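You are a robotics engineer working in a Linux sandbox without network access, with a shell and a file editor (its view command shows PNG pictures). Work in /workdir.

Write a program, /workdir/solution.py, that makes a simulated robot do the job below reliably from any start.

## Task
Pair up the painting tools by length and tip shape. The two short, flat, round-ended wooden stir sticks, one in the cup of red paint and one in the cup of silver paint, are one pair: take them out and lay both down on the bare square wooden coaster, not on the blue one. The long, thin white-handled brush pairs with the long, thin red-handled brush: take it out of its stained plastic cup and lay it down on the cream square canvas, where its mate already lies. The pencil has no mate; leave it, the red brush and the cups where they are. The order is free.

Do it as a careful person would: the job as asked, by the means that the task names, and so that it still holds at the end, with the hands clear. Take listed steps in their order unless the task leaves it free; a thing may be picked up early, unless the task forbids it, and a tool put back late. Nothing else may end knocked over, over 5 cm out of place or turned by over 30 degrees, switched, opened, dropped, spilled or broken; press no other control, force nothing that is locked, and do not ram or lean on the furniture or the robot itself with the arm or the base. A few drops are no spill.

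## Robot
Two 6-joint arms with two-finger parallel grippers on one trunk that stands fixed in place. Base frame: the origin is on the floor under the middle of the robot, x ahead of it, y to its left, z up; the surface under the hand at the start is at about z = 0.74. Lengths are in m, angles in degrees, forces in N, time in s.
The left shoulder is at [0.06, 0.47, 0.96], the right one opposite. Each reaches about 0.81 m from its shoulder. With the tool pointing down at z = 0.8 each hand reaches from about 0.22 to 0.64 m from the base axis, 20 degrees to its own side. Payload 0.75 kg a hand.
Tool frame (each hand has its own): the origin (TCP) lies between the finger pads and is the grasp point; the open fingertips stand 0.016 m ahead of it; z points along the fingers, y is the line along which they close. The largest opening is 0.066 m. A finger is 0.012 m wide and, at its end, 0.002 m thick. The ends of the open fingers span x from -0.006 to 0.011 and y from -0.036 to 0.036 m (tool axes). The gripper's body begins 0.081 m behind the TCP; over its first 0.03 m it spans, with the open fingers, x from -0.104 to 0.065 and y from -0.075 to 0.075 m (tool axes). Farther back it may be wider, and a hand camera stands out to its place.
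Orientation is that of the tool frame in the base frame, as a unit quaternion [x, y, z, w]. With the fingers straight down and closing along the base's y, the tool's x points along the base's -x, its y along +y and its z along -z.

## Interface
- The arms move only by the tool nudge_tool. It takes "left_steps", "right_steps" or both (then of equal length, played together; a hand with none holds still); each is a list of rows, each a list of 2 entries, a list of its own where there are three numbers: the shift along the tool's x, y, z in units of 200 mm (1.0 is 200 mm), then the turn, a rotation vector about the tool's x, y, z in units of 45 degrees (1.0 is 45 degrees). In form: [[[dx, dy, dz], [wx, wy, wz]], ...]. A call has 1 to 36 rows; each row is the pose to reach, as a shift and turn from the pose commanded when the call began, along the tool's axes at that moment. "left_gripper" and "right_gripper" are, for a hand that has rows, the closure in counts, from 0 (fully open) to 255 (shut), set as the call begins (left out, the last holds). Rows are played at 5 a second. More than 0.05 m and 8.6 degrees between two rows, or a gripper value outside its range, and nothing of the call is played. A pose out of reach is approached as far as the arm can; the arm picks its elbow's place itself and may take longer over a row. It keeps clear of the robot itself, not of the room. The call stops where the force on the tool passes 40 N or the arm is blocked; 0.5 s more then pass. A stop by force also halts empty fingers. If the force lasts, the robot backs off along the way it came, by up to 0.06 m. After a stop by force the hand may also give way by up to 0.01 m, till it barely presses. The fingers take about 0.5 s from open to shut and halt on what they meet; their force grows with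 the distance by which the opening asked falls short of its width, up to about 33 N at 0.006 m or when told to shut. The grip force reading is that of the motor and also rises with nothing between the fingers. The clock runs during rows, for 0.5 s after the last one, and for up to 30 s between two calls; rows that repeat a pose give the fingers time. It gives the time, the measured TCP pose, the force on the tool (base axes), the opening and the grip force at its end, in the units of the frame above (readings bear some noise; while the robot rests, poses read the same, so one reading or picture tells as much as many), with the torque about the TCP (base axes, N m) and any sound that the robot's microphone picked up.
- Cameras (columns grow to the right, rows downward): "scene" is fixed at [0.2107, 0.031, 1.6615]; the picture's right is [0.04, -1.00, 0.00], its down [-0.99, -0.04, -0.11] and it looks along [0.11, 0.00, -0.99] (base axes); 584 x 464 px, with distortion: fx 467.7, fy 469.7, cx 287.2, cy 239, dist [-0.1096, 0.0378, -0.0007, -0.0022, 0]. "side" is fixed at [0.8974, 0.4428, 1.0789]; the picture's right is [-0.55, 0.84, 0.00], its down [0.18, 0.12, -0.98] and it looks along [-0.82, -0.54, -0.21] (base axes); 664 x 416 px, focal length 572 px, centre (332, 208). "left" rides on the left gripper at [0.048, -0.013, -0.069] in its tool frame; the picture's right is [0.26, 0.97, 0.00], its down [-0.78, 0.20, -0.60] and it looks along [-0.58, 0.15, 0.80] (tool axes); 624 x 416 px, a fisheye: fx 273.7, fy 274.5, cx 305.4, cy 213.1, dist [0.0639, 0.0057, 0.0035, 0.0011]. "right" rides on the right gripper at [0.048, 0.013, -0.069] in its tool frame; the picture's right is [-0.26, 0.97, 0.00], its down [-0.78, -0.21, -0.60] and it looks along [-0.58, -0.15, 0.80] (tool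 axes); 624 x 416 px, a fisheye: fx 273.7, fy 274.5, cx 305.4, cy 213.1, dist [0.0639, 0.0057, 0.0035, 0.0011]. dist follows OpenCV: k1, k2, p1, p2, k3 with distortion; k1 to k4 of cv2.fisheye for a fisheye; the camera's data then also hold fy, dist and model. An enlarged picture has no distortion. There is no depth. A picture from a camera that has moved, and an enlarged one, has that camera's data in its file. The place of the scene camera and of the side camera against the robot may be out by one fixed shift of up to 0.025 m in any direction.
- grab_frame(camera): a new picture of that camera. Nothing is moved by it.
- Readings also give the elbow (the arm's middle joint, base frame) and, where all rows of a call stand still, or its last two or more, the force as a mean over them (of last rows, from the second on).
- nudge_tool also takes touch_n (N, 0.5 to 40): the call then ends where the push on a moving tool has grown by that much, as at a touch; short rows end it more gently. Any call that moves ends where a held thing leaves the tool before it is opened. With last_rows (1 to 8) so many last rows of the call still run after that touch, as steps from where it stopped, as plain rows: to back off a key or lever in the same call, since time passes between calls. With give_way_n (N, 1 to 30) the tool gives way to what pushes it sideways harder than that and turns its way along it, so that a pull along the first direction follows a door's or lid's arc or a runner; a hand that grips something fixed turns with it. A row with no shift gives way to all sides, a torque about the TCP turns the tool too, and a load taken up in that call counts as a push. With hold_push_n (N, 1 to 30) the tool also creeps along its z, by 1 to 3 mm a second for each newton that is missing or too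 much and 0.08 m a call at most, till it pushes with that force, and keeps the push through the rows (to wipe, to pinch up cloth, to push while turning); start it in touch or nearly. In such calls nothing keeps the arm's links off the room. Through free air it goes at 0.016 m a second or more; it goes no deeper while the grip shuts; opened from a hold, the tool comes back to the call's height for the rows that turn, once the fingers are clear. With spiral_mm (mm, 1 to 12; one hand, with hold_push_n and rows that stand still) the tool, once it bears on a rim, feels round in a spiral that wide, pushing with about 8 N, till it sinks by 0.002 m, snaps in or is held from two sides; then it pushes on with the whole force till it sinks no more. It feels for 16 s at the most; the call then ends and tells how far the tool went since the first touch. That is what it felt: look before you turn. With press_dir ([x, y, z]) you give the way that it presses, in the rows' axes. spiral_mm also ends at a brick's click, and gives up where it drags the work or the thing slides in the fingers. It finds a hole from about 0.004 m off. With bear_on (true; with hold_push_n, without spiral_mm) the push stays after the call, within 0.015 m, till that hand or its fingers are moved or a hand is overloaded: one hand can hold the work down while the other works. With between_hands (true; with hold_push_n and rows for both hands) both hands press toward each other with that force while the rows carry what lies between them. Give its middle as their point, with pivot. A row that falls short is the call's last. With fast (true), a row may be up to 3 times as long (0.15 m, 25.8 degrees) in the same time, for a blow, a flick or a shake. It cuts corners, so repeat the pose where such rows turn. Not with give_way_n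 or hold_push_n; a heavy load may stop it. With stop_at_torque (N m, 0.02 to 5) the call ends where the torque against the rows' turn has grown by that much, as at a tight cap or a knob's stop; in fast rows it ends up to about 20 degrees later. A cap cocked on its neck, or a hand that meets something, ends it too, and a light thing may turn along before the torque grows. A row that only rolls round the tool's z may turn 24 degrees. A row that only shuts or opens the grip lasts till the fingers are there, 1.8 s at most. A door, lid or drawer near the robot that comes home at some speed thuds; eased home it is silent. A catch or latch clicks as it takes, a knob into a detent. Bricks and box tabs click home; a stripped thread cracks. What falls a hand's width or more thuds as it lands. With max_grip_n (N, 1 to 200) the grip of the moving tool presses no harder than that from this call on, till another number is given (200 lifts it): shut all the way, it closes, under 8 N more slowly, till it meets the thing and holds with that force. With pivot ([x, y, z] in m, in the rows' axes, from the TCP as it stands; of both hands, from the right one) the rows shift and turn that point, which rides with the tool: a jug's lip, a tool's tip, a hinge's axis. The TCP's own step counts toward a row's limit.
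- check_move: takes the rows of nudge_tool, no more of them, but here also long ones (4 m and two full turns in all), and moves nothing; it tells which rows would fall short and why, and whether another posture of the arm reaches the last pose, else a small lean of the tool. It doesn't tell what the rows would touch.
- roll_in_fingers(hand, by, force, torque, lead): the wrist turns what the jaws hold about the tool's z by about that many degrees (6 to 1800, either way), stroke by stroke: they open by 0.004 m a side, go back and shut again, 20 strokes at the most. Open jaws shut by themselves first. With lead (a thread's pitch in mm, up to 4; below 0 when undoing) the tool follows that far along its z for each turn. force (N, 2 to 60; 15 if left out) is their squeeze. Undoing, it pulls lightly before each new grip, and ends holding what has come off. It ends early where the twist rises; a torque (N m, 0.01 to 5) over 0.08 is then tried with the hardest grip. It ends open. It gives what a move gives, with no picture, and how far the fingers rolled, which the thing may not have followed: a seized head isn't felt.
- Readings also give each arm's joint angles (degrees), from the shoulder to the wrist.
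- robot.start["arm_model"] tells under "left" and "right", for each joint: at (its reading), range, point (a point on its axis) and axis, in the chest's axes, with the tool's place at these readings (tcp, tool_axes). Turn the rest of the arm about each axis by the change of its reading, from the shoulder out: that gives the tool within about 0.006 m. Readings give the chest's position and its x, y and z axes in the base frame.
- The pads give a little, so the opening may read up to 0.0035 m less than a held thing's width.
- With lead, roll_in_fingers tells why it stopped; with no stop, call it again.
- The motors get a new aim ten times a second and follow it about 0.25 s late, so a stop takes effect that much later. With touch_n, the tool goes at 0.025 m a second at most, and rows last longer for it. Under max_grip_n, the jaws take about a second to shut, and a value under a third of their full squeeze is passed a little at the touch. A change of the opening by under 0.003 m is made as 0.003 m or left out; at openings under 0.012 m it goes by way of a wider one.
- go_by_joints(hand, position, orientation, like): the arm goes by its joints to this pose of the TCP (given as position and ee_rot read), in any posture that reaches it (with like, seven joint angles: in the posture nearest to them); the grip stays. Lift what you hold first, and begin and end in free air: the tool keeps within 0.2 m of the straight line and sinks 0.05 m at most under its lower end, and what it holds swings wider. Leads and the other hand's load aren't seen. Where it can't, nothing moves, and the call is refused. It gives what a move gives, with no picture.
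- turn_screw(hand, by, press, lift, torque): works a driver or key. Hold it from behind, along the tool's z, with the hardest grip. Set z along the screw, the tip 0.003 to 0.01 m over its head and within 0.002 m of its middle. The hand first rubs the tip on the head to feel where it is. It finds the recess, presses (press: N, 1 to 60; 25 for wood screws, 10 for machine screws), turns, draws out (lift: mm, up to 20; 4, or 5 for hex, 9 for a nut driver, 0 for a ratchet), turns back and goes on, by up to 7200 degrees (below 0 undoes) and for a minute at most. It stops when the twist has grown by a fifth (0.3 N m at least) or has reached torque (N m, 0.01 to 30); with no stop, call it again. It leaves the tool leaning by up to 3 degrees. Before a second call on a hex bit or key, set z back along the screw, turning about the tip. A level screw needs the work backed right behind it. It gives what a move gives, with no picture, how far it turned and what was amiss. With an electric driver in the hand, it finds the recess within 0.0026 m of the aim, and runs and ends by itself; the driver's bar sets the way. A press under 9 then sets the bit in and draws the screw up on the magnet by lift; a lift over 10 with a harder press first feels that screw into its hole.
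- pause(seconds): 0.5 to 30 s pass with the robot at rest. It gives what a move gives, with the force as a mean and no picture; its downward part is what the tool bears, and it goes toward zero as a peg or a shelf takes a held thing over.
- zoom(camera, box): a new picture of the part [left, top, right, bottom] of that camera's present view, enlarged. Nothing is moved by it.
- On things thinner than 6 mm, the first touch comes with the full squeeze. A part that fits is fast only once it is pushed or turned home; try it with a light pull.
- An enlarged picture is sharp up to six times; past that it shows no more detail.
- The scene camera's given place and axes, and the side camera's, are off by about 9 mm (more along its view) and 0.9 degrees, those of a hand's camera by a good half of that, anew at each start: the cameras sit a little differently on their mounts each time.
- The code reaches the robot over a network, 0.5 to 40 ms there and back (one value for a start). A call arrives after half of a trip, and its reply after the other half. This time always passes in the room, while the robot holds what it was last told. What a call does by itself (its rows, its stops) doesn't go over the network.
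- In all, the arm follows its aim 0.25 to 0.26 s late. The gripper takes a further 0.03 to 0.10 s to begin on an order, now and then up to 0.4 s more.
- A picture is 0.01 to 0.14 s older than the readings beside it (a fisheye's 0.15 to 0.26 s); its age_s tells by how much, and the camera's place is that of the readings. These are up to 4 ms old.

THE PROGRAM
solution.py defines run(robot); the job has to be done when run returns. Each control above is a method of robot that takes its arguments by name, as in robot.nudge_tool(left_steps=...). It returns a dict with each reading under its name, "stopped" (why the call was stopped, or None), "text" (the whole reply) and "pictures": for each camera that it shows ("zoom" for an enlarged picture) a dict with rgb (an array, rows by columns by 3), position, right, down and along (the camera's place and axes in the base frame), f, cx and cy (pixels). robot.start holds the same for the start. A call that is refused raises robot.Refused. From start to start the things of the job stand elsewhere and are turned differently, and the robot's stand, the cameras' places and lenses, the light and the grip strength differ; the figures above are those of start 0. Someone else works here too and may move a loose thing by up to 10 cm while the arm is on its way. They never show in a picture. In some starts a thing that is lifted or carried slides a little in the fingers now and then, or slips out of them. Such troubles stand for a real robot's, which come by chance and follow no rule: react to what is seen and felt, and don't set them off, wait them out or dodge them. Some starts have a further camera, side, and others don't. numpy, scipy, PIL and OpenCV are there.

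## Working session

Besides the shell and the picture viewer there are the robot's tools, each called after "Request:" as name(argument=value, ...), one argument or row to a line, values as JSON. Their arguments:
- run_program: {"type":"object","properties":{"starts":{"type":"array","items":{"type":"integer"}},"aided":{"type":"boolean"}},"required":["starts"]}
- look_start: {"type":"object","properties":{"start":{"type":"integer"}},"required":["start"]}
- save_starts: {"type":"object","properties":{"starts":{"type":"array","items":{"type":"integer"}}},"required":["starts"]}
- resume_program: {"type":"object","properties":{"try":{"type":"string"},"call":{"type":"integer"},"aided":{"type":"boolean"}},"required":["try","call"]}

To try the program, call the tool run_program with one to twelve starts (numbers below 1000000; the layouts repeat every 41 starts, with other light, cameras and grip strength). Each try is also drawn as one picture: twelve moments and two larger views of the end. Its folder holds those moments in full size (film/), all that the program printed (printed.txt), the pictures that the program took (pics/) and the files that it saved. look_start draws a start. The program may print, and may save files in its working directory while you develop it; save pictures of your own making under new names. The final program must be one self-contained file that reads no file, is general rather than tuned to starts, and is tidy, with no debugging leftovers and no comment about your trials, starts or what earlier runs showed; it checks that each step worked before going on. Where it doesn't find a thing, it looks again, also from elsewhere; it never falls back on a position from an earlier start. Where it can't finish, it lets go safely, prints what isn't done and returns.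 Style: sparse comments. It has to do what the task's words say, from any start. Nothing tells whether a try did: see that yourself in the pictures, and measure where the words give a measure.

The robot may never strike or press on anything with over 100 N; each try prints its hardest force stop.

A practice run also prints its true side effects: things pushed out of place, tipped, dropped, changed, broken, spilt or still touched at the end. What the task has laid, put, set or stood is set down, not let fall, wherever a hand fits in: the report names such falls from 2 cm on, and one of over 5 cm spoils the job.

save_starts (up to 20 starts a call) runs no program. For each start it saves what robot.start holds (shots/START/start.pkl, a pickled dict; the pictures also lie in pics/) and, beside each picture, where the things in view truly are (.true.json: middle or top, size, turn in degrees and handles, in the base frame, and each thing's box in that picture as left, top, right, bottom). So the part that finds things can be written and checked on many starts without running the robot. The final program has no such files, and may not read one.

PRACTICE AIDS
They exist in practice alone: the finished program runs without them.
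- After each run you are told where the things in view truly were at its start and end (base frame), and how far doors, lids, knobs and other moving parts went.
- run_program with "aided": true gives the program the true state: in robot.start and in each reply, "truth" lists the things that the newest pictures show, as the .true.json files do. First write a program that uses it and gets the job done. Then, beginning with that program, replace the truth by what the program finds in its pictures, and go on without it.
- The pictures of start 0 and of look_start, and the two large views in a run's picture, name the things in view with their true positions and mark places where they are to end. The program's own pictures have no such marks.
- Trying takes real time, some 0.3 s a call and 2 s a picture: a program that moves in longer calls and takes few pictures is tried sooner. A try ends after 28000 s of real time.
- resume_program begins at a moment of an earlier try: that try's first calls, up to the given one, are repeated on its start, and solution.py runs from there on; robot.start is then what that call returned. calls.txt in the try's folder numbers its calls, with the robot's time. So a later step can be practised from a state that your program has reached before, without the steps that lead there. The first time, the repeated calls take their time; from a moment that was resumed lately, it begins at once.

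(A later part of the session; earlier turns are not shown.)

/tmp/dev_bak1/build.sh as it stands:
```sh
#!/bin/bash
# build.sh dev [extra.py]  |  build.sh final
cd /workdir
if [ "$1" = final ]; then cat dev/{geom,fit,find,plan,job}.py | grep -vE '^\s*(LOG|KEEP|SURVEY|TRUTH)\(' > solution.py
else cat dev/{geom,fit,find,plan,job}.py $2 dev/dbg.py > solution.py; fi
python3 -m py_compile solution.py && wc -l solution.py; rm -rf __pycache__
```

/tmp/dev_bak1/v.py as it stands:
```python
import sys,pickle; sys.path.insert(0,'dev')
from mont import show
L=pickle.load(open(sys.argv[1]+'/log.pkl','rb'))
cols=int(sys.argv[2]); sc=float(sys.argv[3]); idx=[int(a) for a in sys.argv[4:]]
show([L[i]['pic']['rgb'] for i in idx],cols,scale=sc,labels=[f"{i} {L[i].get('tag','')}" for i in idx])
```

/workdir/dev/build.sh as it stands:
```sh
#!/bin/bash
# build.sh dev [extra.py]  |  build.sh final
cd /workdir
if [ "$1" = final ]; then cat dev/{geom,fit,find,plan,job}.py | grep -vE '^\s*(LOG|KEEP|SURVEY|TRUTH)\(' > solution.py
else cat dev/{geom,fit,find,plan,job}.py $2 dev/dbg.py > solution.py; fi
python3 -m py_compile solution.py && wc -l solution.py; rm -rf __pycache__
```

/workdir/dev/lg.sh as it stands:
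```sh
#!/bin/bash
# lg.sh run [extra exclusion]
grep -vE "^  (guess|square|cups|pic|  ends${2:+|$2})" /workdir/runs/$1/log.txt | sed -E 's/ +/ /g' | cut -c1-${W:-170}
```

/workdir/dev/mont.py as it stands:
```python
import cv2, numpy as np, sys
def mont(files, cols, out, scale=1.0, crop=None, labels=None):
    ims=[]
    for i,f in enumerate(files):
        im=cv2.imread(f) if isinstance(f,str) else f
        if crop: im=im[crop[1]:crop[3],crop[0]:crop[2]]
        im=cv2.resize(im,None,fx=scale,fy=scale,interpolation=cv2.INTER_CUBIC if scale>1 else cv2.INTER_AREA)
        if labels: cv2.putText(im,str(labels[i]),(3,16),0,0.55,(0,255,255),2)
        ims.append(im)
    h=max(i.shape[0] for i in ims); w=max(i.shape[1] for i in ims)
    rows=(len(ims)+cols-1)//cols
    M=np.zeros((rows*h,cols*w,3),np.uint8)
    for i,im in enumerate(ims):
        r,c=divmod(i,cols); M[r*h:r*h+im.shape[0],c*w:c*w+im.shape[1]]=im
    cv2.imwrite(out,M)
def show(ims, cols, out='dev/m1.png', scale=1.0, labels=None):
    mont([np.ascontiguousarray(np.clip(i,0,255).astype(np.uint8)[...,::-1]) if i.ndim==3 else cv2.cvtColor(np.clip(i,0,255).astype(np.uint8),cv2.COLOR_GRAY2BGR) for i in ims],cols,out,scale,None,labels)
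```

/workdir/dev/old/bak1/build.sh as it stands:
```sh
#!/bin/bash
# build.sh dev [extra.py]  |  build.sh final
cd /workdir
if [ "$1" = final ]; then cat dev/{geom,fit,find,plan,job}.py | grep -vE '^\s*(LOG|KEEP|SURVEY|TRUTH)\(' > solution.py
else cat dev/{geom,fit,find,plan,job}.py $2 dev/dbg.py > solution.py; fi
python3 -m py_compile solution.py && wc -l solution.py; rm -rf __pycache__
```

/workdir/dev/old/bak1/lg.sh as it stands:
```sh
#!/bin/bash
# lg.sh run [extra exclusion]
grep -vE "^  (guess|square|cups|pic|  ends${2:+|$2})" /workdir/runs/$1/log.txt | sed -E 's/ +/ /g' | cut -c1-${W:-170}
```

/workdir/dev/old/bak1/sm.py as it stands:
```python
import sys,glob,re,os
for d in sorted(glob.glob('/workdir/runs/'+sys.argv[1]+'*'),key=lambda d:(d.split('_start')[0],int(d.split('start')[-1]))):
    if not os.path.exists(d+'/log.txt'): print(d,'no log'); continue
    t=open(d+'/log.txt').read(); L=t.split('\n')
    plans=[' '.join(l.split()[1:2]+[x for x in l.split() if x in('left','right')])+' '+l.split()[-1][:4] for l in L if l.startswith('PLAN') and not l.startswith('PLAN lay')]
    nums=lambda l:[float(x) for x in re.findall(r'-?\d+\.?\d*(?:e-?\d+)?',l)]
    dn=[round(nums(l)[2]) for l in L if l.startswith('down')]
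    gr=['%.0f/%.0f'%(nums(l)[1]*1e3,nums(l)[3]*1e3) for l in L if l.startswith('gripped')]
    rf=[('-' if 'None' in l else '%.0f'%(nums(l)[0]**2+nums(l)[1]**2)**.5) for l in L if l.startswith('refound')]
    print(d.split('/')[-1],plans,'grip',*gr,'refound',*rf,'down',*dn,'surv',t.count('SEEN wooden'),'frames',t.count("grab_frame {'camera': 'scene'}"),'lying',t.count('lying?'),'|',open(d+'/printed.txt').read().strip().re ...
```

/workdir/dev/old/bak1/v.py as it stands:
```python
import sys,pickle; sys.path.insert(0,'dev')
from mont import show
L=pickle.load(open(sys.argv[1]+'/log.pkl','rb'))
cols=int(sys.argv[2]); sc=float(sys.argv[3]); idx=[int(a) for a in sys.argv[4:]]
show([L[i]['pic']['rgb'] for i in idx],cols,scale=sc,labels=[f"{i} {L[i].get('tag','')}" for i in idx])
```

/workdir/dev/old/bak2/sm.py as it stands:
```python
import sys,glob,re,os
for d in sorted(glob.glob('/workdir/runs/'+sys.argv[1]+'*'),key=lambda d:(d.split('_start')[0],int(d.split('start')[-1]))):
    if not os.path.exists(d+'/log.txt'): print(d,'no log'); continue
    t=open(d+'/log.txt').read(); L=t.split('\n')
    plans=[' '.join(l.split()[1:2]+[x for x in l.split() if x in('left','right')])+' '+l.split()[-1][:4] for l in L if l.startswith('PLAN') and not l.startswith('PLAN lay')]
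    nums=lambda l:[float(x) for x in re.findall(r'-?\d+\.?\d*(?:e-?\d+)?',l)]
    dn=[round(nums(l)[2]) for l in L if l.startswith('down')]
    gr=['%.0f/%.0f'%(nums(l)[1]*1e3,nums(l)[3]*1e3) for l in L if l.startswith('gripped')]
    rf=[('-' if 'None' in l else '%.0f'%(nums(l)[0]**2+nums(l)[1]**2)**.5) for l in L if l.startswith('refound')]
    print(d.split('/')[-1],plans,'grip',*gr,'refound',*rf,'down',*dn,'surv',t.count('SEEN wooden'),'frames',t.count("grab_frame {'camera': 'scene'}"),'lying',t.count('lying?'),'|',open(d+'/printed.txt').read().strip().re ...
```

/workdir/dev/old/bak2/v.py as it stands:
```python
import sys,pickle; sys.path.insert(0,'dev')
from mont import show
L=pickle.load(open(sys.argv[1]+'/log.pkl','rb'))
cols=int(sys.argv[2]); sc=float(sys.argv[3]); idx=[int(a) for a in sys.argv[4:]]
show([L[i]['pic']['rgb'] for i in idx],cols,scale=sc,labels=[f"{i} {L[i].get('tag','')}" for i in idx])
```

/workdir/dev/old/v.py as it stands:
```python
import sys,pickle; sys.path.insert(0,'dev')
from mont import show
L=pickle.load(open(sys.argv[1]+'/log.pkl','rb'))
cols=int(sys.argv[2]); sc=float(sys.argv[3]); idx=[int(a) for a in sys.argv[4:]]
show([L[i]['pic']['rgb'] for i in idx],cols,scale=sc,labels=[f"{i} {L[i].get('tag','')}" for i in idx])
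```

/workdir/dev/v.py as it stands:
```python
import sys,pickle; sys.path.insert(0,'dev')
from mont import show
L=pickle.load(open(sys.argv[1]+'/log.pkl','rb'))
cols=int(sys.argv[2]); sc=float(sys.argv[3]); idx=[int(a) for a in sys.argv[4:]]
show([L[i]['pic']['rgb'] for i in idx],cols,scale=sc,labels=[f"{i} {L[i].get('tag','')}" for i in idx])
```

```bash
cd /workdir && python3 dev/sm.py 023 v; W=150 dev/lg.sh 023_start2 "move|rod|lying|mount|centre|marks" | tail -90
```

```text
023_start2 surv 9 frames 14 
   white l 70/50/0.0/0.0/0.028 c0.57 g4.6/46/3 DROP 
   white l -114/136/-15/0/0.028 c9.07 g5.5/134/15 rf21 dn-3 
   silver r 62/20/0.0/0.0/0.028 c2.71 g7.0/19/-1 DROP 
   silver r -90/25/0/0.0/0.028 c6.30 g8.4/29/18 rf3 dn7 
   red r 46/20/0.0/0.0/0.028 c5.44 g8.1/24/-1 DROP 
   red r 102/97/12/0.0/0.028 c15.2 
   red r 102/97/12/4.0/0.028 c14.9 
   red r -102/78/0/-4.0/0.017 c21.3 
   red NOPLAN(0)
023_start3 surv 15 frames 16 
   white l 70/50/0.0/0.0/0.028 c0.90 g5.9/53/4 DROP 
   white l 90/80/0/0/0.028 c1.04 g6.3/78/7 rf12 dn-1 
   silver r 54/20/0.0/0.0/0.028 c1.72 g8.9/23/4 DROP 
   silver r 90/97/0/0.0/0.028 c12.8 g8.6/96/15 [ stopped in row 4 (right hand): the held thing left the tool; the comm] 
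   silver r 90/97/-12/4.0/0.028 c29.0 
   silver r -90/97/12/-4.0/0.028 c23.2 g8.6/101/18 rf5 dn3 
   red r 42/20/0.0/0.0/0.028 c2.91 g8.9/26/6 DROP 
   red NOPLAN(8) 
   red NOPLAN(5) g8.6/99/15 [ stopped in row 1 (right hand): the held thing left the tool; the comm] 
   red NOPLAN(6) g8.6/78/16 dn-2 
   red r -114/40/12/0.0/0.028 c10.3 g8.6/35/20 [ stopped in row 4 (right hand): the held thing left the tool; the comm] 
   red r -114/57/12/4.0/0.028 c8.45 
   red r -102/57/0/-4.0/0.028 c9.23 [ stopped in row 1 (right hand): the force on the tool passed its limit] 
   red r 102/57/0/0.0/0.028 c11.6 g8.6/56/18 rf12 dn2
023_start7 surv 10 frames 15 
   white l 66/50/0.0/0.0/0.028 c0.55 g6.6/50/6 DROP 
   white l 102/80/-15/0/0.028 c1.51 g6.2/77/2 rf33 dn-10 
   white l 102/56/0/0/0.028 c1.10 
   silver r 58/20/0.0/0.0/0.028 c1.05 g8.4/22/4 DROP 
   silver r 102/57/0/0.0/0.028 c3.66 g8.6/58/18 [ stopped in row 14 (right hand): the held thing left the tool; the com] 
   silver l 56/25/0/4.0/0.028 c5.32 
   silver l 56/40/0/-4.0/0.028 c5.91 g6.2/43/21 rf10 dn5 
   white l 66/56/0/0/0.028 c3.40 g6.6/58/9 rf4 dn-11 
   red r 42/20/0.0/0.0/0.028 c18.3 g8.8/20/7 DROP 
   red NOPLAN(0)
023_start9 surv 7 frames 7 
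   white l 66/50/0.0/0.0/0.028 c0.78 g5.3/45/2 DROP 
   white l 90/80/0/0/0.028 c0.39 g6.5/78/8 rf4 dn-8 
   silver r 62/20/0.0/0.0/0.028 c0.78 g6.7/20/-1 DROP 
   silver r 102/57/0/0.0/0.028 c1.74 g8.7/62/16 rf6 dn2 
   red l 66/20/0.0/0.0/0.028 c0.59 g7.3/24/3 DROP 
   red l 78/57/0/0.0/0.028 c3.09 g8.7/62/17 rf10 dn4
023_start21 surv 8 frames 8 
   white l 70/50/0.0/0.0/0.028 c0.78 g5.7/52/4 DROP 
   white l 78/56/0/0/0.017 c9.10 g6.9/62/16 rf84 rf2 dn-1 
   silver r 58/20/0.0/0.0/0.028 c4.52 g6.9/19/-0 DROP 
   silver l -124/97/12/0.0/0.028 c11.7 g8.5/92/21 rf5 dn2 
   red l 54/20/0.0/0.0/0.028 c0.59 g6.2/17/-3 DROP 
   red l 66/25/0/0.0/0.028 c5.78 g8.5/32/18 rf12 dn1
023_start27 surv 9 frames 14 
   white l 62/50/0.0/0.0/0.028 c0.86 g6.1/47/3 DROP 
   white l 90/80/0/0/0.028 c0.84 g6.1/79/7 rf9 dn-8 
   silver r 54/20/0.0/0.0/0.028 c1.04 g7.6/16/-1 DROP 
   silver r -66/25/12/0.0/0.028 c7.40 
   red r 46/20/0.0/0.0/0.028 c16.6 g8.6/25/4 DROP 
   silver l 56/25/0/4.0/0.017 c29.4 
   silver l 56/40/0/-4.0/0.017 c30.4 [ stopped in row 5 (left hand): the force on the tool passed its limit ] 
   silver l 48/40/0/0.0/0.028 c34.7 
   red NOPLAN(0)
 candidate silver stir stick False [ 0.687 -0.277 0.741] 96 0 0.0
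 candidate silver stir stick False [ 0.678 -0.226 0.741] 7 0 0.0
 candidate silver stir stick False [ 0.224 -0.294 0.741] -89 0 0.0
 candidate silver stir stick False [ 0.224 -0.275 0.741] 91 0 0.0
 candidate silver stir stick False [ 0.224 -0.202 0.741] 90 0 0.0
 candidate silver stir stick False [0.219 0.077 0.741] -89 0 0.0
 candidate silver stir stick False [ 0.224 -0.24 0.741] 91 0 0.1278
 candidate silver stir stick False [ 0.227 -0.383 0.741] 91 0 0.0
SEEN wooden coaster [ 0.523 -0.072 0.746] 73 False
SEEN canvas [0.363 0.189 0.776] 0 False
SEEN white brush [0.362 0.146 0.78 ] 13 False True
SEEN red stir stick [ 0.394 -0.076 0.741] -4 False False
SEEN silver stir stick [ 0.54 -0.086 0.747] 9 False True
PLAN red stir stick 4 right -102 0.0775 0/-4.0/0.017 [ 0.524 -0.053 0.746] 178.9402 0.0 21.3717
 candidate white brush False [0.362 0.146 0.78 ] 13 0 0.8846
 candidate silver stir stick False [ 0.549 -0.077 0.747] 8 0 0.2152
 candidate silver stir stick False [ 0.537 -0.088 0.747] 8 0 0.1585
 candidate silver stir stick False [ 0.558 -0.018 0.741] 163 0 0.1347
 candidate silver stir stick True [ 0.368 -0.177 0.791] 53 54 0.1068
 candidate silver stir stick False [0.34 0.143 0.777] 11 0 0.4745
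 candidate silver stir stick False [ 0.55 -0.08 0.747] 7 0 0.3353
 candidate silver stir stick False [0.374 0.156 0.777] 13 0 0.0515
 candidate silver stir stick False [ 0.56 -0.02 0.741] 163 0 0.1995
 candidate silver stir stick False [ 0.501 -0.047 0.747] 73 0 0.1848
 candidate silver stir stick False [ 0.395 -0.07 0.741] -5 0 0.0
 candidate silver stir stick False [ 0.395 -0.07 0.741] -4 0 0.0
 candidate silver stir stick False [ 0.539 -0.11 0.747] 166 0 0.0
 candidate red stir stick False [ 0.549 -0.077 0.747] 8 0 0.0
 candidate red stir stick False [ 0.472 -0.076 0.746] 175 5 0.3528
 candidate red stir stick False [ 0.546 -0.014 0.741] 163 0 0.0
 candidate red stir stick True [ 0.354 -0.023 0.791] 68 54 0.311
 candidate red stir stick False [ 0.394 -0.07 0.741] -4 0 0.9419
 candidate silver stir stick False [ 0.551 -0.08 0.747] 7 0 0.3441
 candidate silver stir stick False [ 0.537 -0.088 0.747] 8 0 0.1629
 candidate silver stir stick False [ 0.558 -0.018 0.741] 163 0 0.1389
 candidate silver stir stick True [ 0.368 -0.177 0.791] 53 54 0.1074
 candidate silver stir stick False [0.338 0.143 0.777] 6 0 0.4872
 candidate silver stir stick False [ 0.551 -0.08 0.747] 8 0 0.35
 candidate silver stir stick False [0.383 0.158 0.777] 13 0 0.0169
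 candidate silver stir stick False [ 0.56 -0.02 0.741] 163 0 0.196
 candidate silver stir stick False [ 0.501 -0.047 0.747] 73 0 0.1865
 candidate silver stir stick False [ 0.395 -0.07 0.741] -5 0 0.0
 candidate silver stir stick False [ 0.395 -0.07 0.741] -4 0 0.0
 candidate silver stir stick False [ 0.539 -0.109 0.747] 166 0 0.0
 candidate silver stir stick False [ 0.546 -0.078 0.747] 9 0 0.1967
 candidate silver stir stick False [ 0.488 -0.048 0.741] 75 0 0.1406
 candidate silver stir stick False [ 0.556 -0.018 0.741] 165 0 0.1694
 candidate silver stir stick True [ 0.372 -0.191 0.791] 64 54 0.1
 candidate silver stir stick False [ 0.52 -0.292 0.741] 86 0 0.0
 candidate silver stir stick False [0.367 0.201 0.777] 0 0 0.5063
 candidate silver stir stick False [0.4 0.189 0.777] -1 0 0.0
 candidate silver stir stick False [ 0.546 -0.078 0.747] 9 0 0.1863
 candidate silver stir stick False [0.34 0.146 0.777] 12 0 0.0
 candidate silver stir stick False [ 0.248 -0.535 0.741] -71 0 0.0
 candidate silver stir stick False [0.365 0.151 0.777] 11 0 0.0
 candidate silver stir stick False [ 0.559 -0.395 0.741] -177 0 0.4727
 candidate silver stir stick True [ 0.389 -0.11 0.791] -97 54 0.1
 candidate silver stir stick False [0.361 0.177 0.777] 14 0 0.0
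 candidate silver stir stick False [0.363 0.177 0.777] 14 0 0.0
 candidate silver stir stick False [0.386 0.182 0.777] 13 0 0.0
 candidate silver stir stick False [0.392 0.23 0.777] -179 0 0.4754
 candidate silver stir stick False [0.413 0.225 0.777] 0 0 0.0
 candidate silver stir stick False [0.371 0.229 0.777] -178 0 0.4161
 candidate silver stir stick False [0.397 0.185 0.777] 13 0 0.0
 candidate silver stir stick False [0.383 0.056 0.764] -62 22 0.2397
 candidate silver stir stick False [ 0.54 -0.081 0.747] 8 0 0.6146
 candidate silver stir stick False [ 0.527 -0.088 0.747] 9 0 0.3908
 candidate silver stir stick False [ 0.507 -0.111 0.747] -17 0 0.0
 candidate silver stir stick True [ 0.36 -0.174 0.791] 11 54 0.1
 candidate silver stir stick False [ 0.224 -0.279 0.741] -89 0 0.0
 candidate silver stir stick False [ 0.679 -0.226 0.741] 7 0 0.0
 candidate silver stir stick False [0.218 0.067 0.741] -89 0 0.0
 candidate silver stir stick False [ 0.688 -0.278 0.741] 96 0 0.0
 candidate silver stir stick False [ 0.223 -0.222 0.741] 91 0 0.0938
 candidate silver stir stick False [ 0.226 -0.37 0.741] 90 0 0.0
 candidate silver stir stick False [0.219 0.046 0.741] -89 0 0.0
 candidate silver stir stick False [0.219 0.056 0.741] -89 0 0.0
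 candidate silver stir stick False [0.236 0.076 0.741] 89 0 0.0
 candidate silver stir stick False [0.247 0.517 0.741] -91 0 0.0
 candidate silver stir stick False [ 0.185 -0.153 0.741] 89 0 0.0
 candidate silver stir stick False [0.38 0.191 0.777] -174 0 0.2352
 candidate silver stir stick False [0.245 0.446 0.741] 88 0 0.0
 candidate silver stir stick False [0.333 0.173 0.777] -170 0 0.3722
 candidate silver stir stick False [0.383 0.186 0.777] -173 0 0.0
 candidate silver stir stick False [0.357 0.177 0.777] -169 0 0.0347
SEEN wooden coaster [ 0.524 -0.071 0.746] 73 False
SEEN canvas [0.363 0.189 0.776] 0 False
SEEN white brush [0.362 0.146 0.78 ] 13 False True
SEEN red stir stick [ 0.394 -0.07 0.741] -4 False False
PLAN red stir stick 0
```

```bash
cd /workdir && grep -nE "^(SEEN|PLAN|down|gripped|refound|DROP|register)|  pic" runs/023_start2/log.txt | grep -vE "zoom" | sed -E 's/ +/ /g' | cut -c1-150 | tail -90; ls runs/023_start2
```

```text
111:gripped 0.0055 0.1336 -115.4402 0.0153
114:PLAN lay white brush [0.38 0.165 0.776] 10.0097 0.0 0.7268
118: pic 20 call 47 grab_frame {'camera': 'left'}
120:refound [-20. 6. 0.] 0.0
121:register [-20. 6. 0.] [-17.853 -8.353 0. ]
128:down [ 3.733 -2.786 -3.096] [0.36 0.171 0.776] 10.0097
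134: pic 21 call 59 grab_frame {'camera': 'scene'}
154:SEEN wooden coaster [ 0.527 -0.047 0.746] 73 False
155:SEEN canvas [0.353 0.21 0.776] 0 False
156:SEEN white brush [0.352 0.167 0.78 ] 13 False True
157:SEEN silver stir stick [ 0.374 -0.155 0.791] 98 True False
158:SEEN red stir stick [0.339 0.006 0.791] 39 True False
159:PLAN silver stir stick 24 right 62 0.02 0.0/0.0/0.028 [ 0.522 -0.059 0.746] 337.5808 0.0 2.7104
161: pic 26 call 65 grab_frame {'camera': 'right'}
165:register [ 6.919 -28.232 -2.576] [-10.934 -29.353 0. ]
174:gripped 0.007 0.019 63.1408 -0.0006
177:PLAN lay silver stir stick [ 0.535 -0.055 0.746] 357.5808 0.0 3.1085
181:DROP silver stir stick 15 21 [ 0.47 -0.097 0.812]
187: pic 30 call 81 grab_frame {'camera': 'scene'}
208:SEEN wooden coaster [ 0.534 -0.067 0.746] 73 False
209:SEEN canvas [0.36 0.189 0.776] 0 False
210:SEEN white brush [0.359 0.146 0.78 ] 13 False True
211:SEEN silver stir stick [ 0.474 -0.059 0.746] 27 False False
212:SEEN red stir stick [ 0.346 -0.015 0.791] 39 True False
213:PLAN silver stir stick 26 right -90 0.0251 0/0.0/0.028 [ 0.536 -0.08 0.746] 367.5692 0.0 6.3088
233:gripped 0.0084 0.0286 -90.0519 0.0178
236:PLAN lay silver stir stick [ 0.536 -0.08 0.746] 367.5692 0.0 5.1133
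240: pic 37 call 102 grab_frame {'camera': 'right'}
249:refound [ 1.626 -2.652 -1.808] 1.1106
250:register [ 1.626 -2.652 -1.808] [ -9.308 -32.005 0. ]
254:down [ 1.758 -0.013 7.104] [ 0.538 -0.083 0.744] 368.6798
260: pic 38 call 111 grab_frame {'camera': 'scene'}
323: pic 51 call 124 grab_frame {'camera': 'scene'}
372: pic 61 call 135 grab_frame {'camera': 'right'}
426: pic 72 call 148 grab_frame {'camera': 'left'}
483: pic 84 call 162 grab_frame {'camera': 'right'}
541:SEEN wooden coaster [ 0.524 -0.072 0.746] 73 False
542:SEEN canvas [0.361 0.186 0.776] 0 False
543:SEEN white brush [0.36 0.144 0.78 ] 13 False True
544:SEEN red stir stick [ 0.348 -0.018 0.791] 39 True False
545:SEEN silver stir stick [ 0.538 -0.086 0.747] 9 False True
546:PLAN red stir stick 36 right 46 0.02 0.0/0.0/0.028 [ 0.527 -0.053 0.746] 348.8616 16.0 5.4481
550:register [ 1.863 2.301 -3.918] [ -7.445 -29.705 0. ]
563:gripped 0.0081 0.0244 45.5289 -0.0013
566:PLAN lay red stir stick [ 0.526 -0.048 0.746] 358.8616 16.0 4.2064
570:DROP red stir stick 2 14 [ 0.349 -0.043 0.907]
576: pic 100 call 194 grab_frame {'camera': 'scene'}
654: pic 114 call 208 grab_frame {'camera': 'scene'}
707: pic 125 call 220 grab_frame {'camera': 'right'}
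761: pic 136 call 233 grab_frame {'camera': 'left'}
820: pic 149 call 248 grab_frame {'camera': 'right'}
878:SEEN wooden coaster [ 0.523 -0.072 0.746] 73 False
879:SEEN canvas [0.363 0.189 0.776] 0 False
880:SEEN white brush [0.362 0.146 0.78 ] 13 False True
881:SEEN red stir stick [ 0.398 -0.077 0.741] -4 False False
882:SEEN silver stir stick [ 0.538 -0.086 0.747] 9 False True
883:PLAN red stir stick 2 right 102 0.0969 12/0.0/0.028 [ 0.52 -0.062 0.746] 198.7433 0.0 15.2722
904: pic 165 call 276 grab_frame {'camera': 'scene'}
982: pic 179 call 290 grab_frame {'camera': 'scene'}
1035: pic 190 call 302 grab_frame {'camera': 'right'}
1089: pic 201 call 315 grab_frame {'camera': 'left'}
1146: pic 213 call 329 grab_frame {'camera': 'right'}
1204:SEEN wooden coaster [ 0.523 -0.072 0.746] 73 False
1205:SEEN canvas [0.363 0.189 0.776] 0 False
1206:SEEN white brush [0.362 0.146 0.78 ] 13 False True
1207:SEEN red stir stick [ 0.398 -0.077 0.741] -4 False False
1208:SEEN silver stir stick [ 0.538 -0.086 0.747] 9 False True
1209:PLAN red stir stick 4 right 102 0.0969 12/4.0/0.028 [ 0.52 -0.061 0.746] 198.9448 0.0 14.9367
1231: pic 229 call 358 grab_frame {'camera': 'scene'}
1309: pic 243 call 372 grab_frame {'camera': 'scene'}
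1362: pic 254 call 384 grab_frame {'camera': 'right'}
1416: pic 265 call 397 grab_frame {'camera': 'left'}
1473: pic 277 call 411 grab_frame {'camera': 'right'}
1531:SEEN wooden coaster [ 0.523 -0.072 0.746] 73 False
1532:SEEN canvas [0.363 0.189 0.776] 0 False
1533:SEEN white brush [0.362 0.146 0.78 ] 13 False True
1534:SEEN red stir stick [ 0.394 -0.076 0.741] -4 False False
1535:SEEN silver stir stick [ 0.54 -0.086 0.747] 9 False True
1536:PLAN red stir stick 4 right -102 0.0775 0/-4.0/0.017 [ 0.524 -0.053 0.746] 178.9402 0.0 21.3717
1560: pic 293 call 442 grab_frame {'camera': 'scene'}
1638: pic 307 call 456 grab_frame {'camera': 'scene'}
1691: pic 318 call 468 grab_frame {'camera': 'right'}
1745: pic 329 call 481 grab_frame {'camera': 'left'}
1792: pic 341 call 495 grab_frame {'camera': 'right'}
1851: pic 354 call 510 grab_frame {'camera': 'left'}
1896:SEEN wooden coaster [ 0.524 -0.071 0.746] 73 False
1897:SEEN canvas [0.363 0.189 0.776] 0 False
1898:SEEN white brush [0.362 0.146 0.78 ] 13 False True
1899:SEEN red stir stick [ 0.394 -0.07 0.741] -4 False False
1900:PLAN red stir stick 0
calls.txt
film
film.png
log.pkl
log.txt
pics
printed.txt
solution.py
```

```bash
cd /workdir && python3 dev/v.py runs/023_start2 3 0.75 38 40 41 100 224 226
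```

```text
(no output)
```

View /workdir/dev/m1.png

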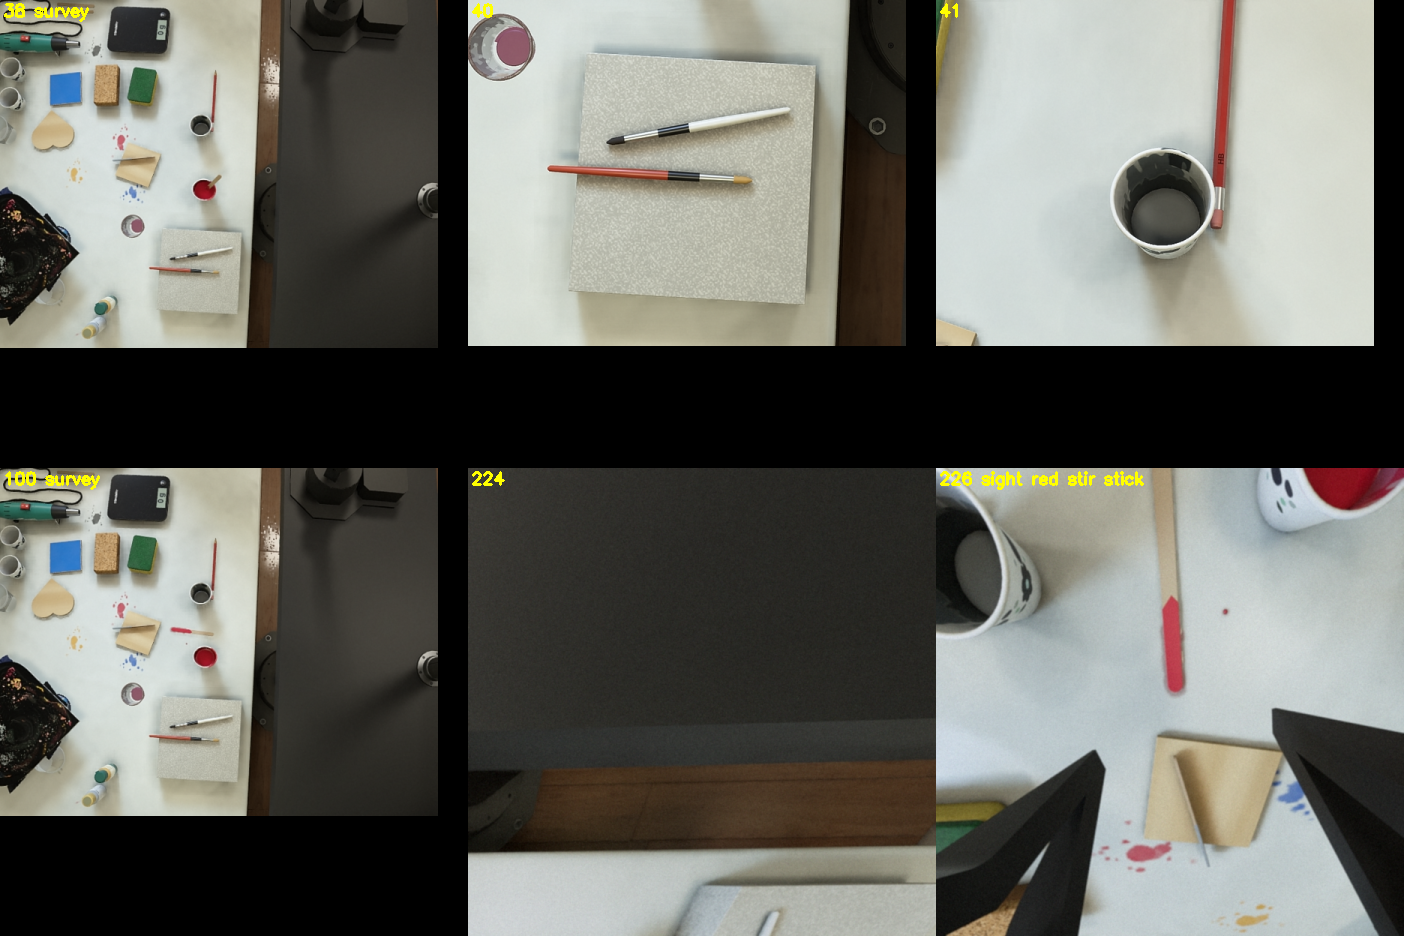

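```bash
cd /workdir && mkdir -p dev/old/bak4 && cp dev/{geom,fit,find,plan,job}.py dev/old/bak4/ && dev/build.sh dev
```

```text
1655 solution.py
```

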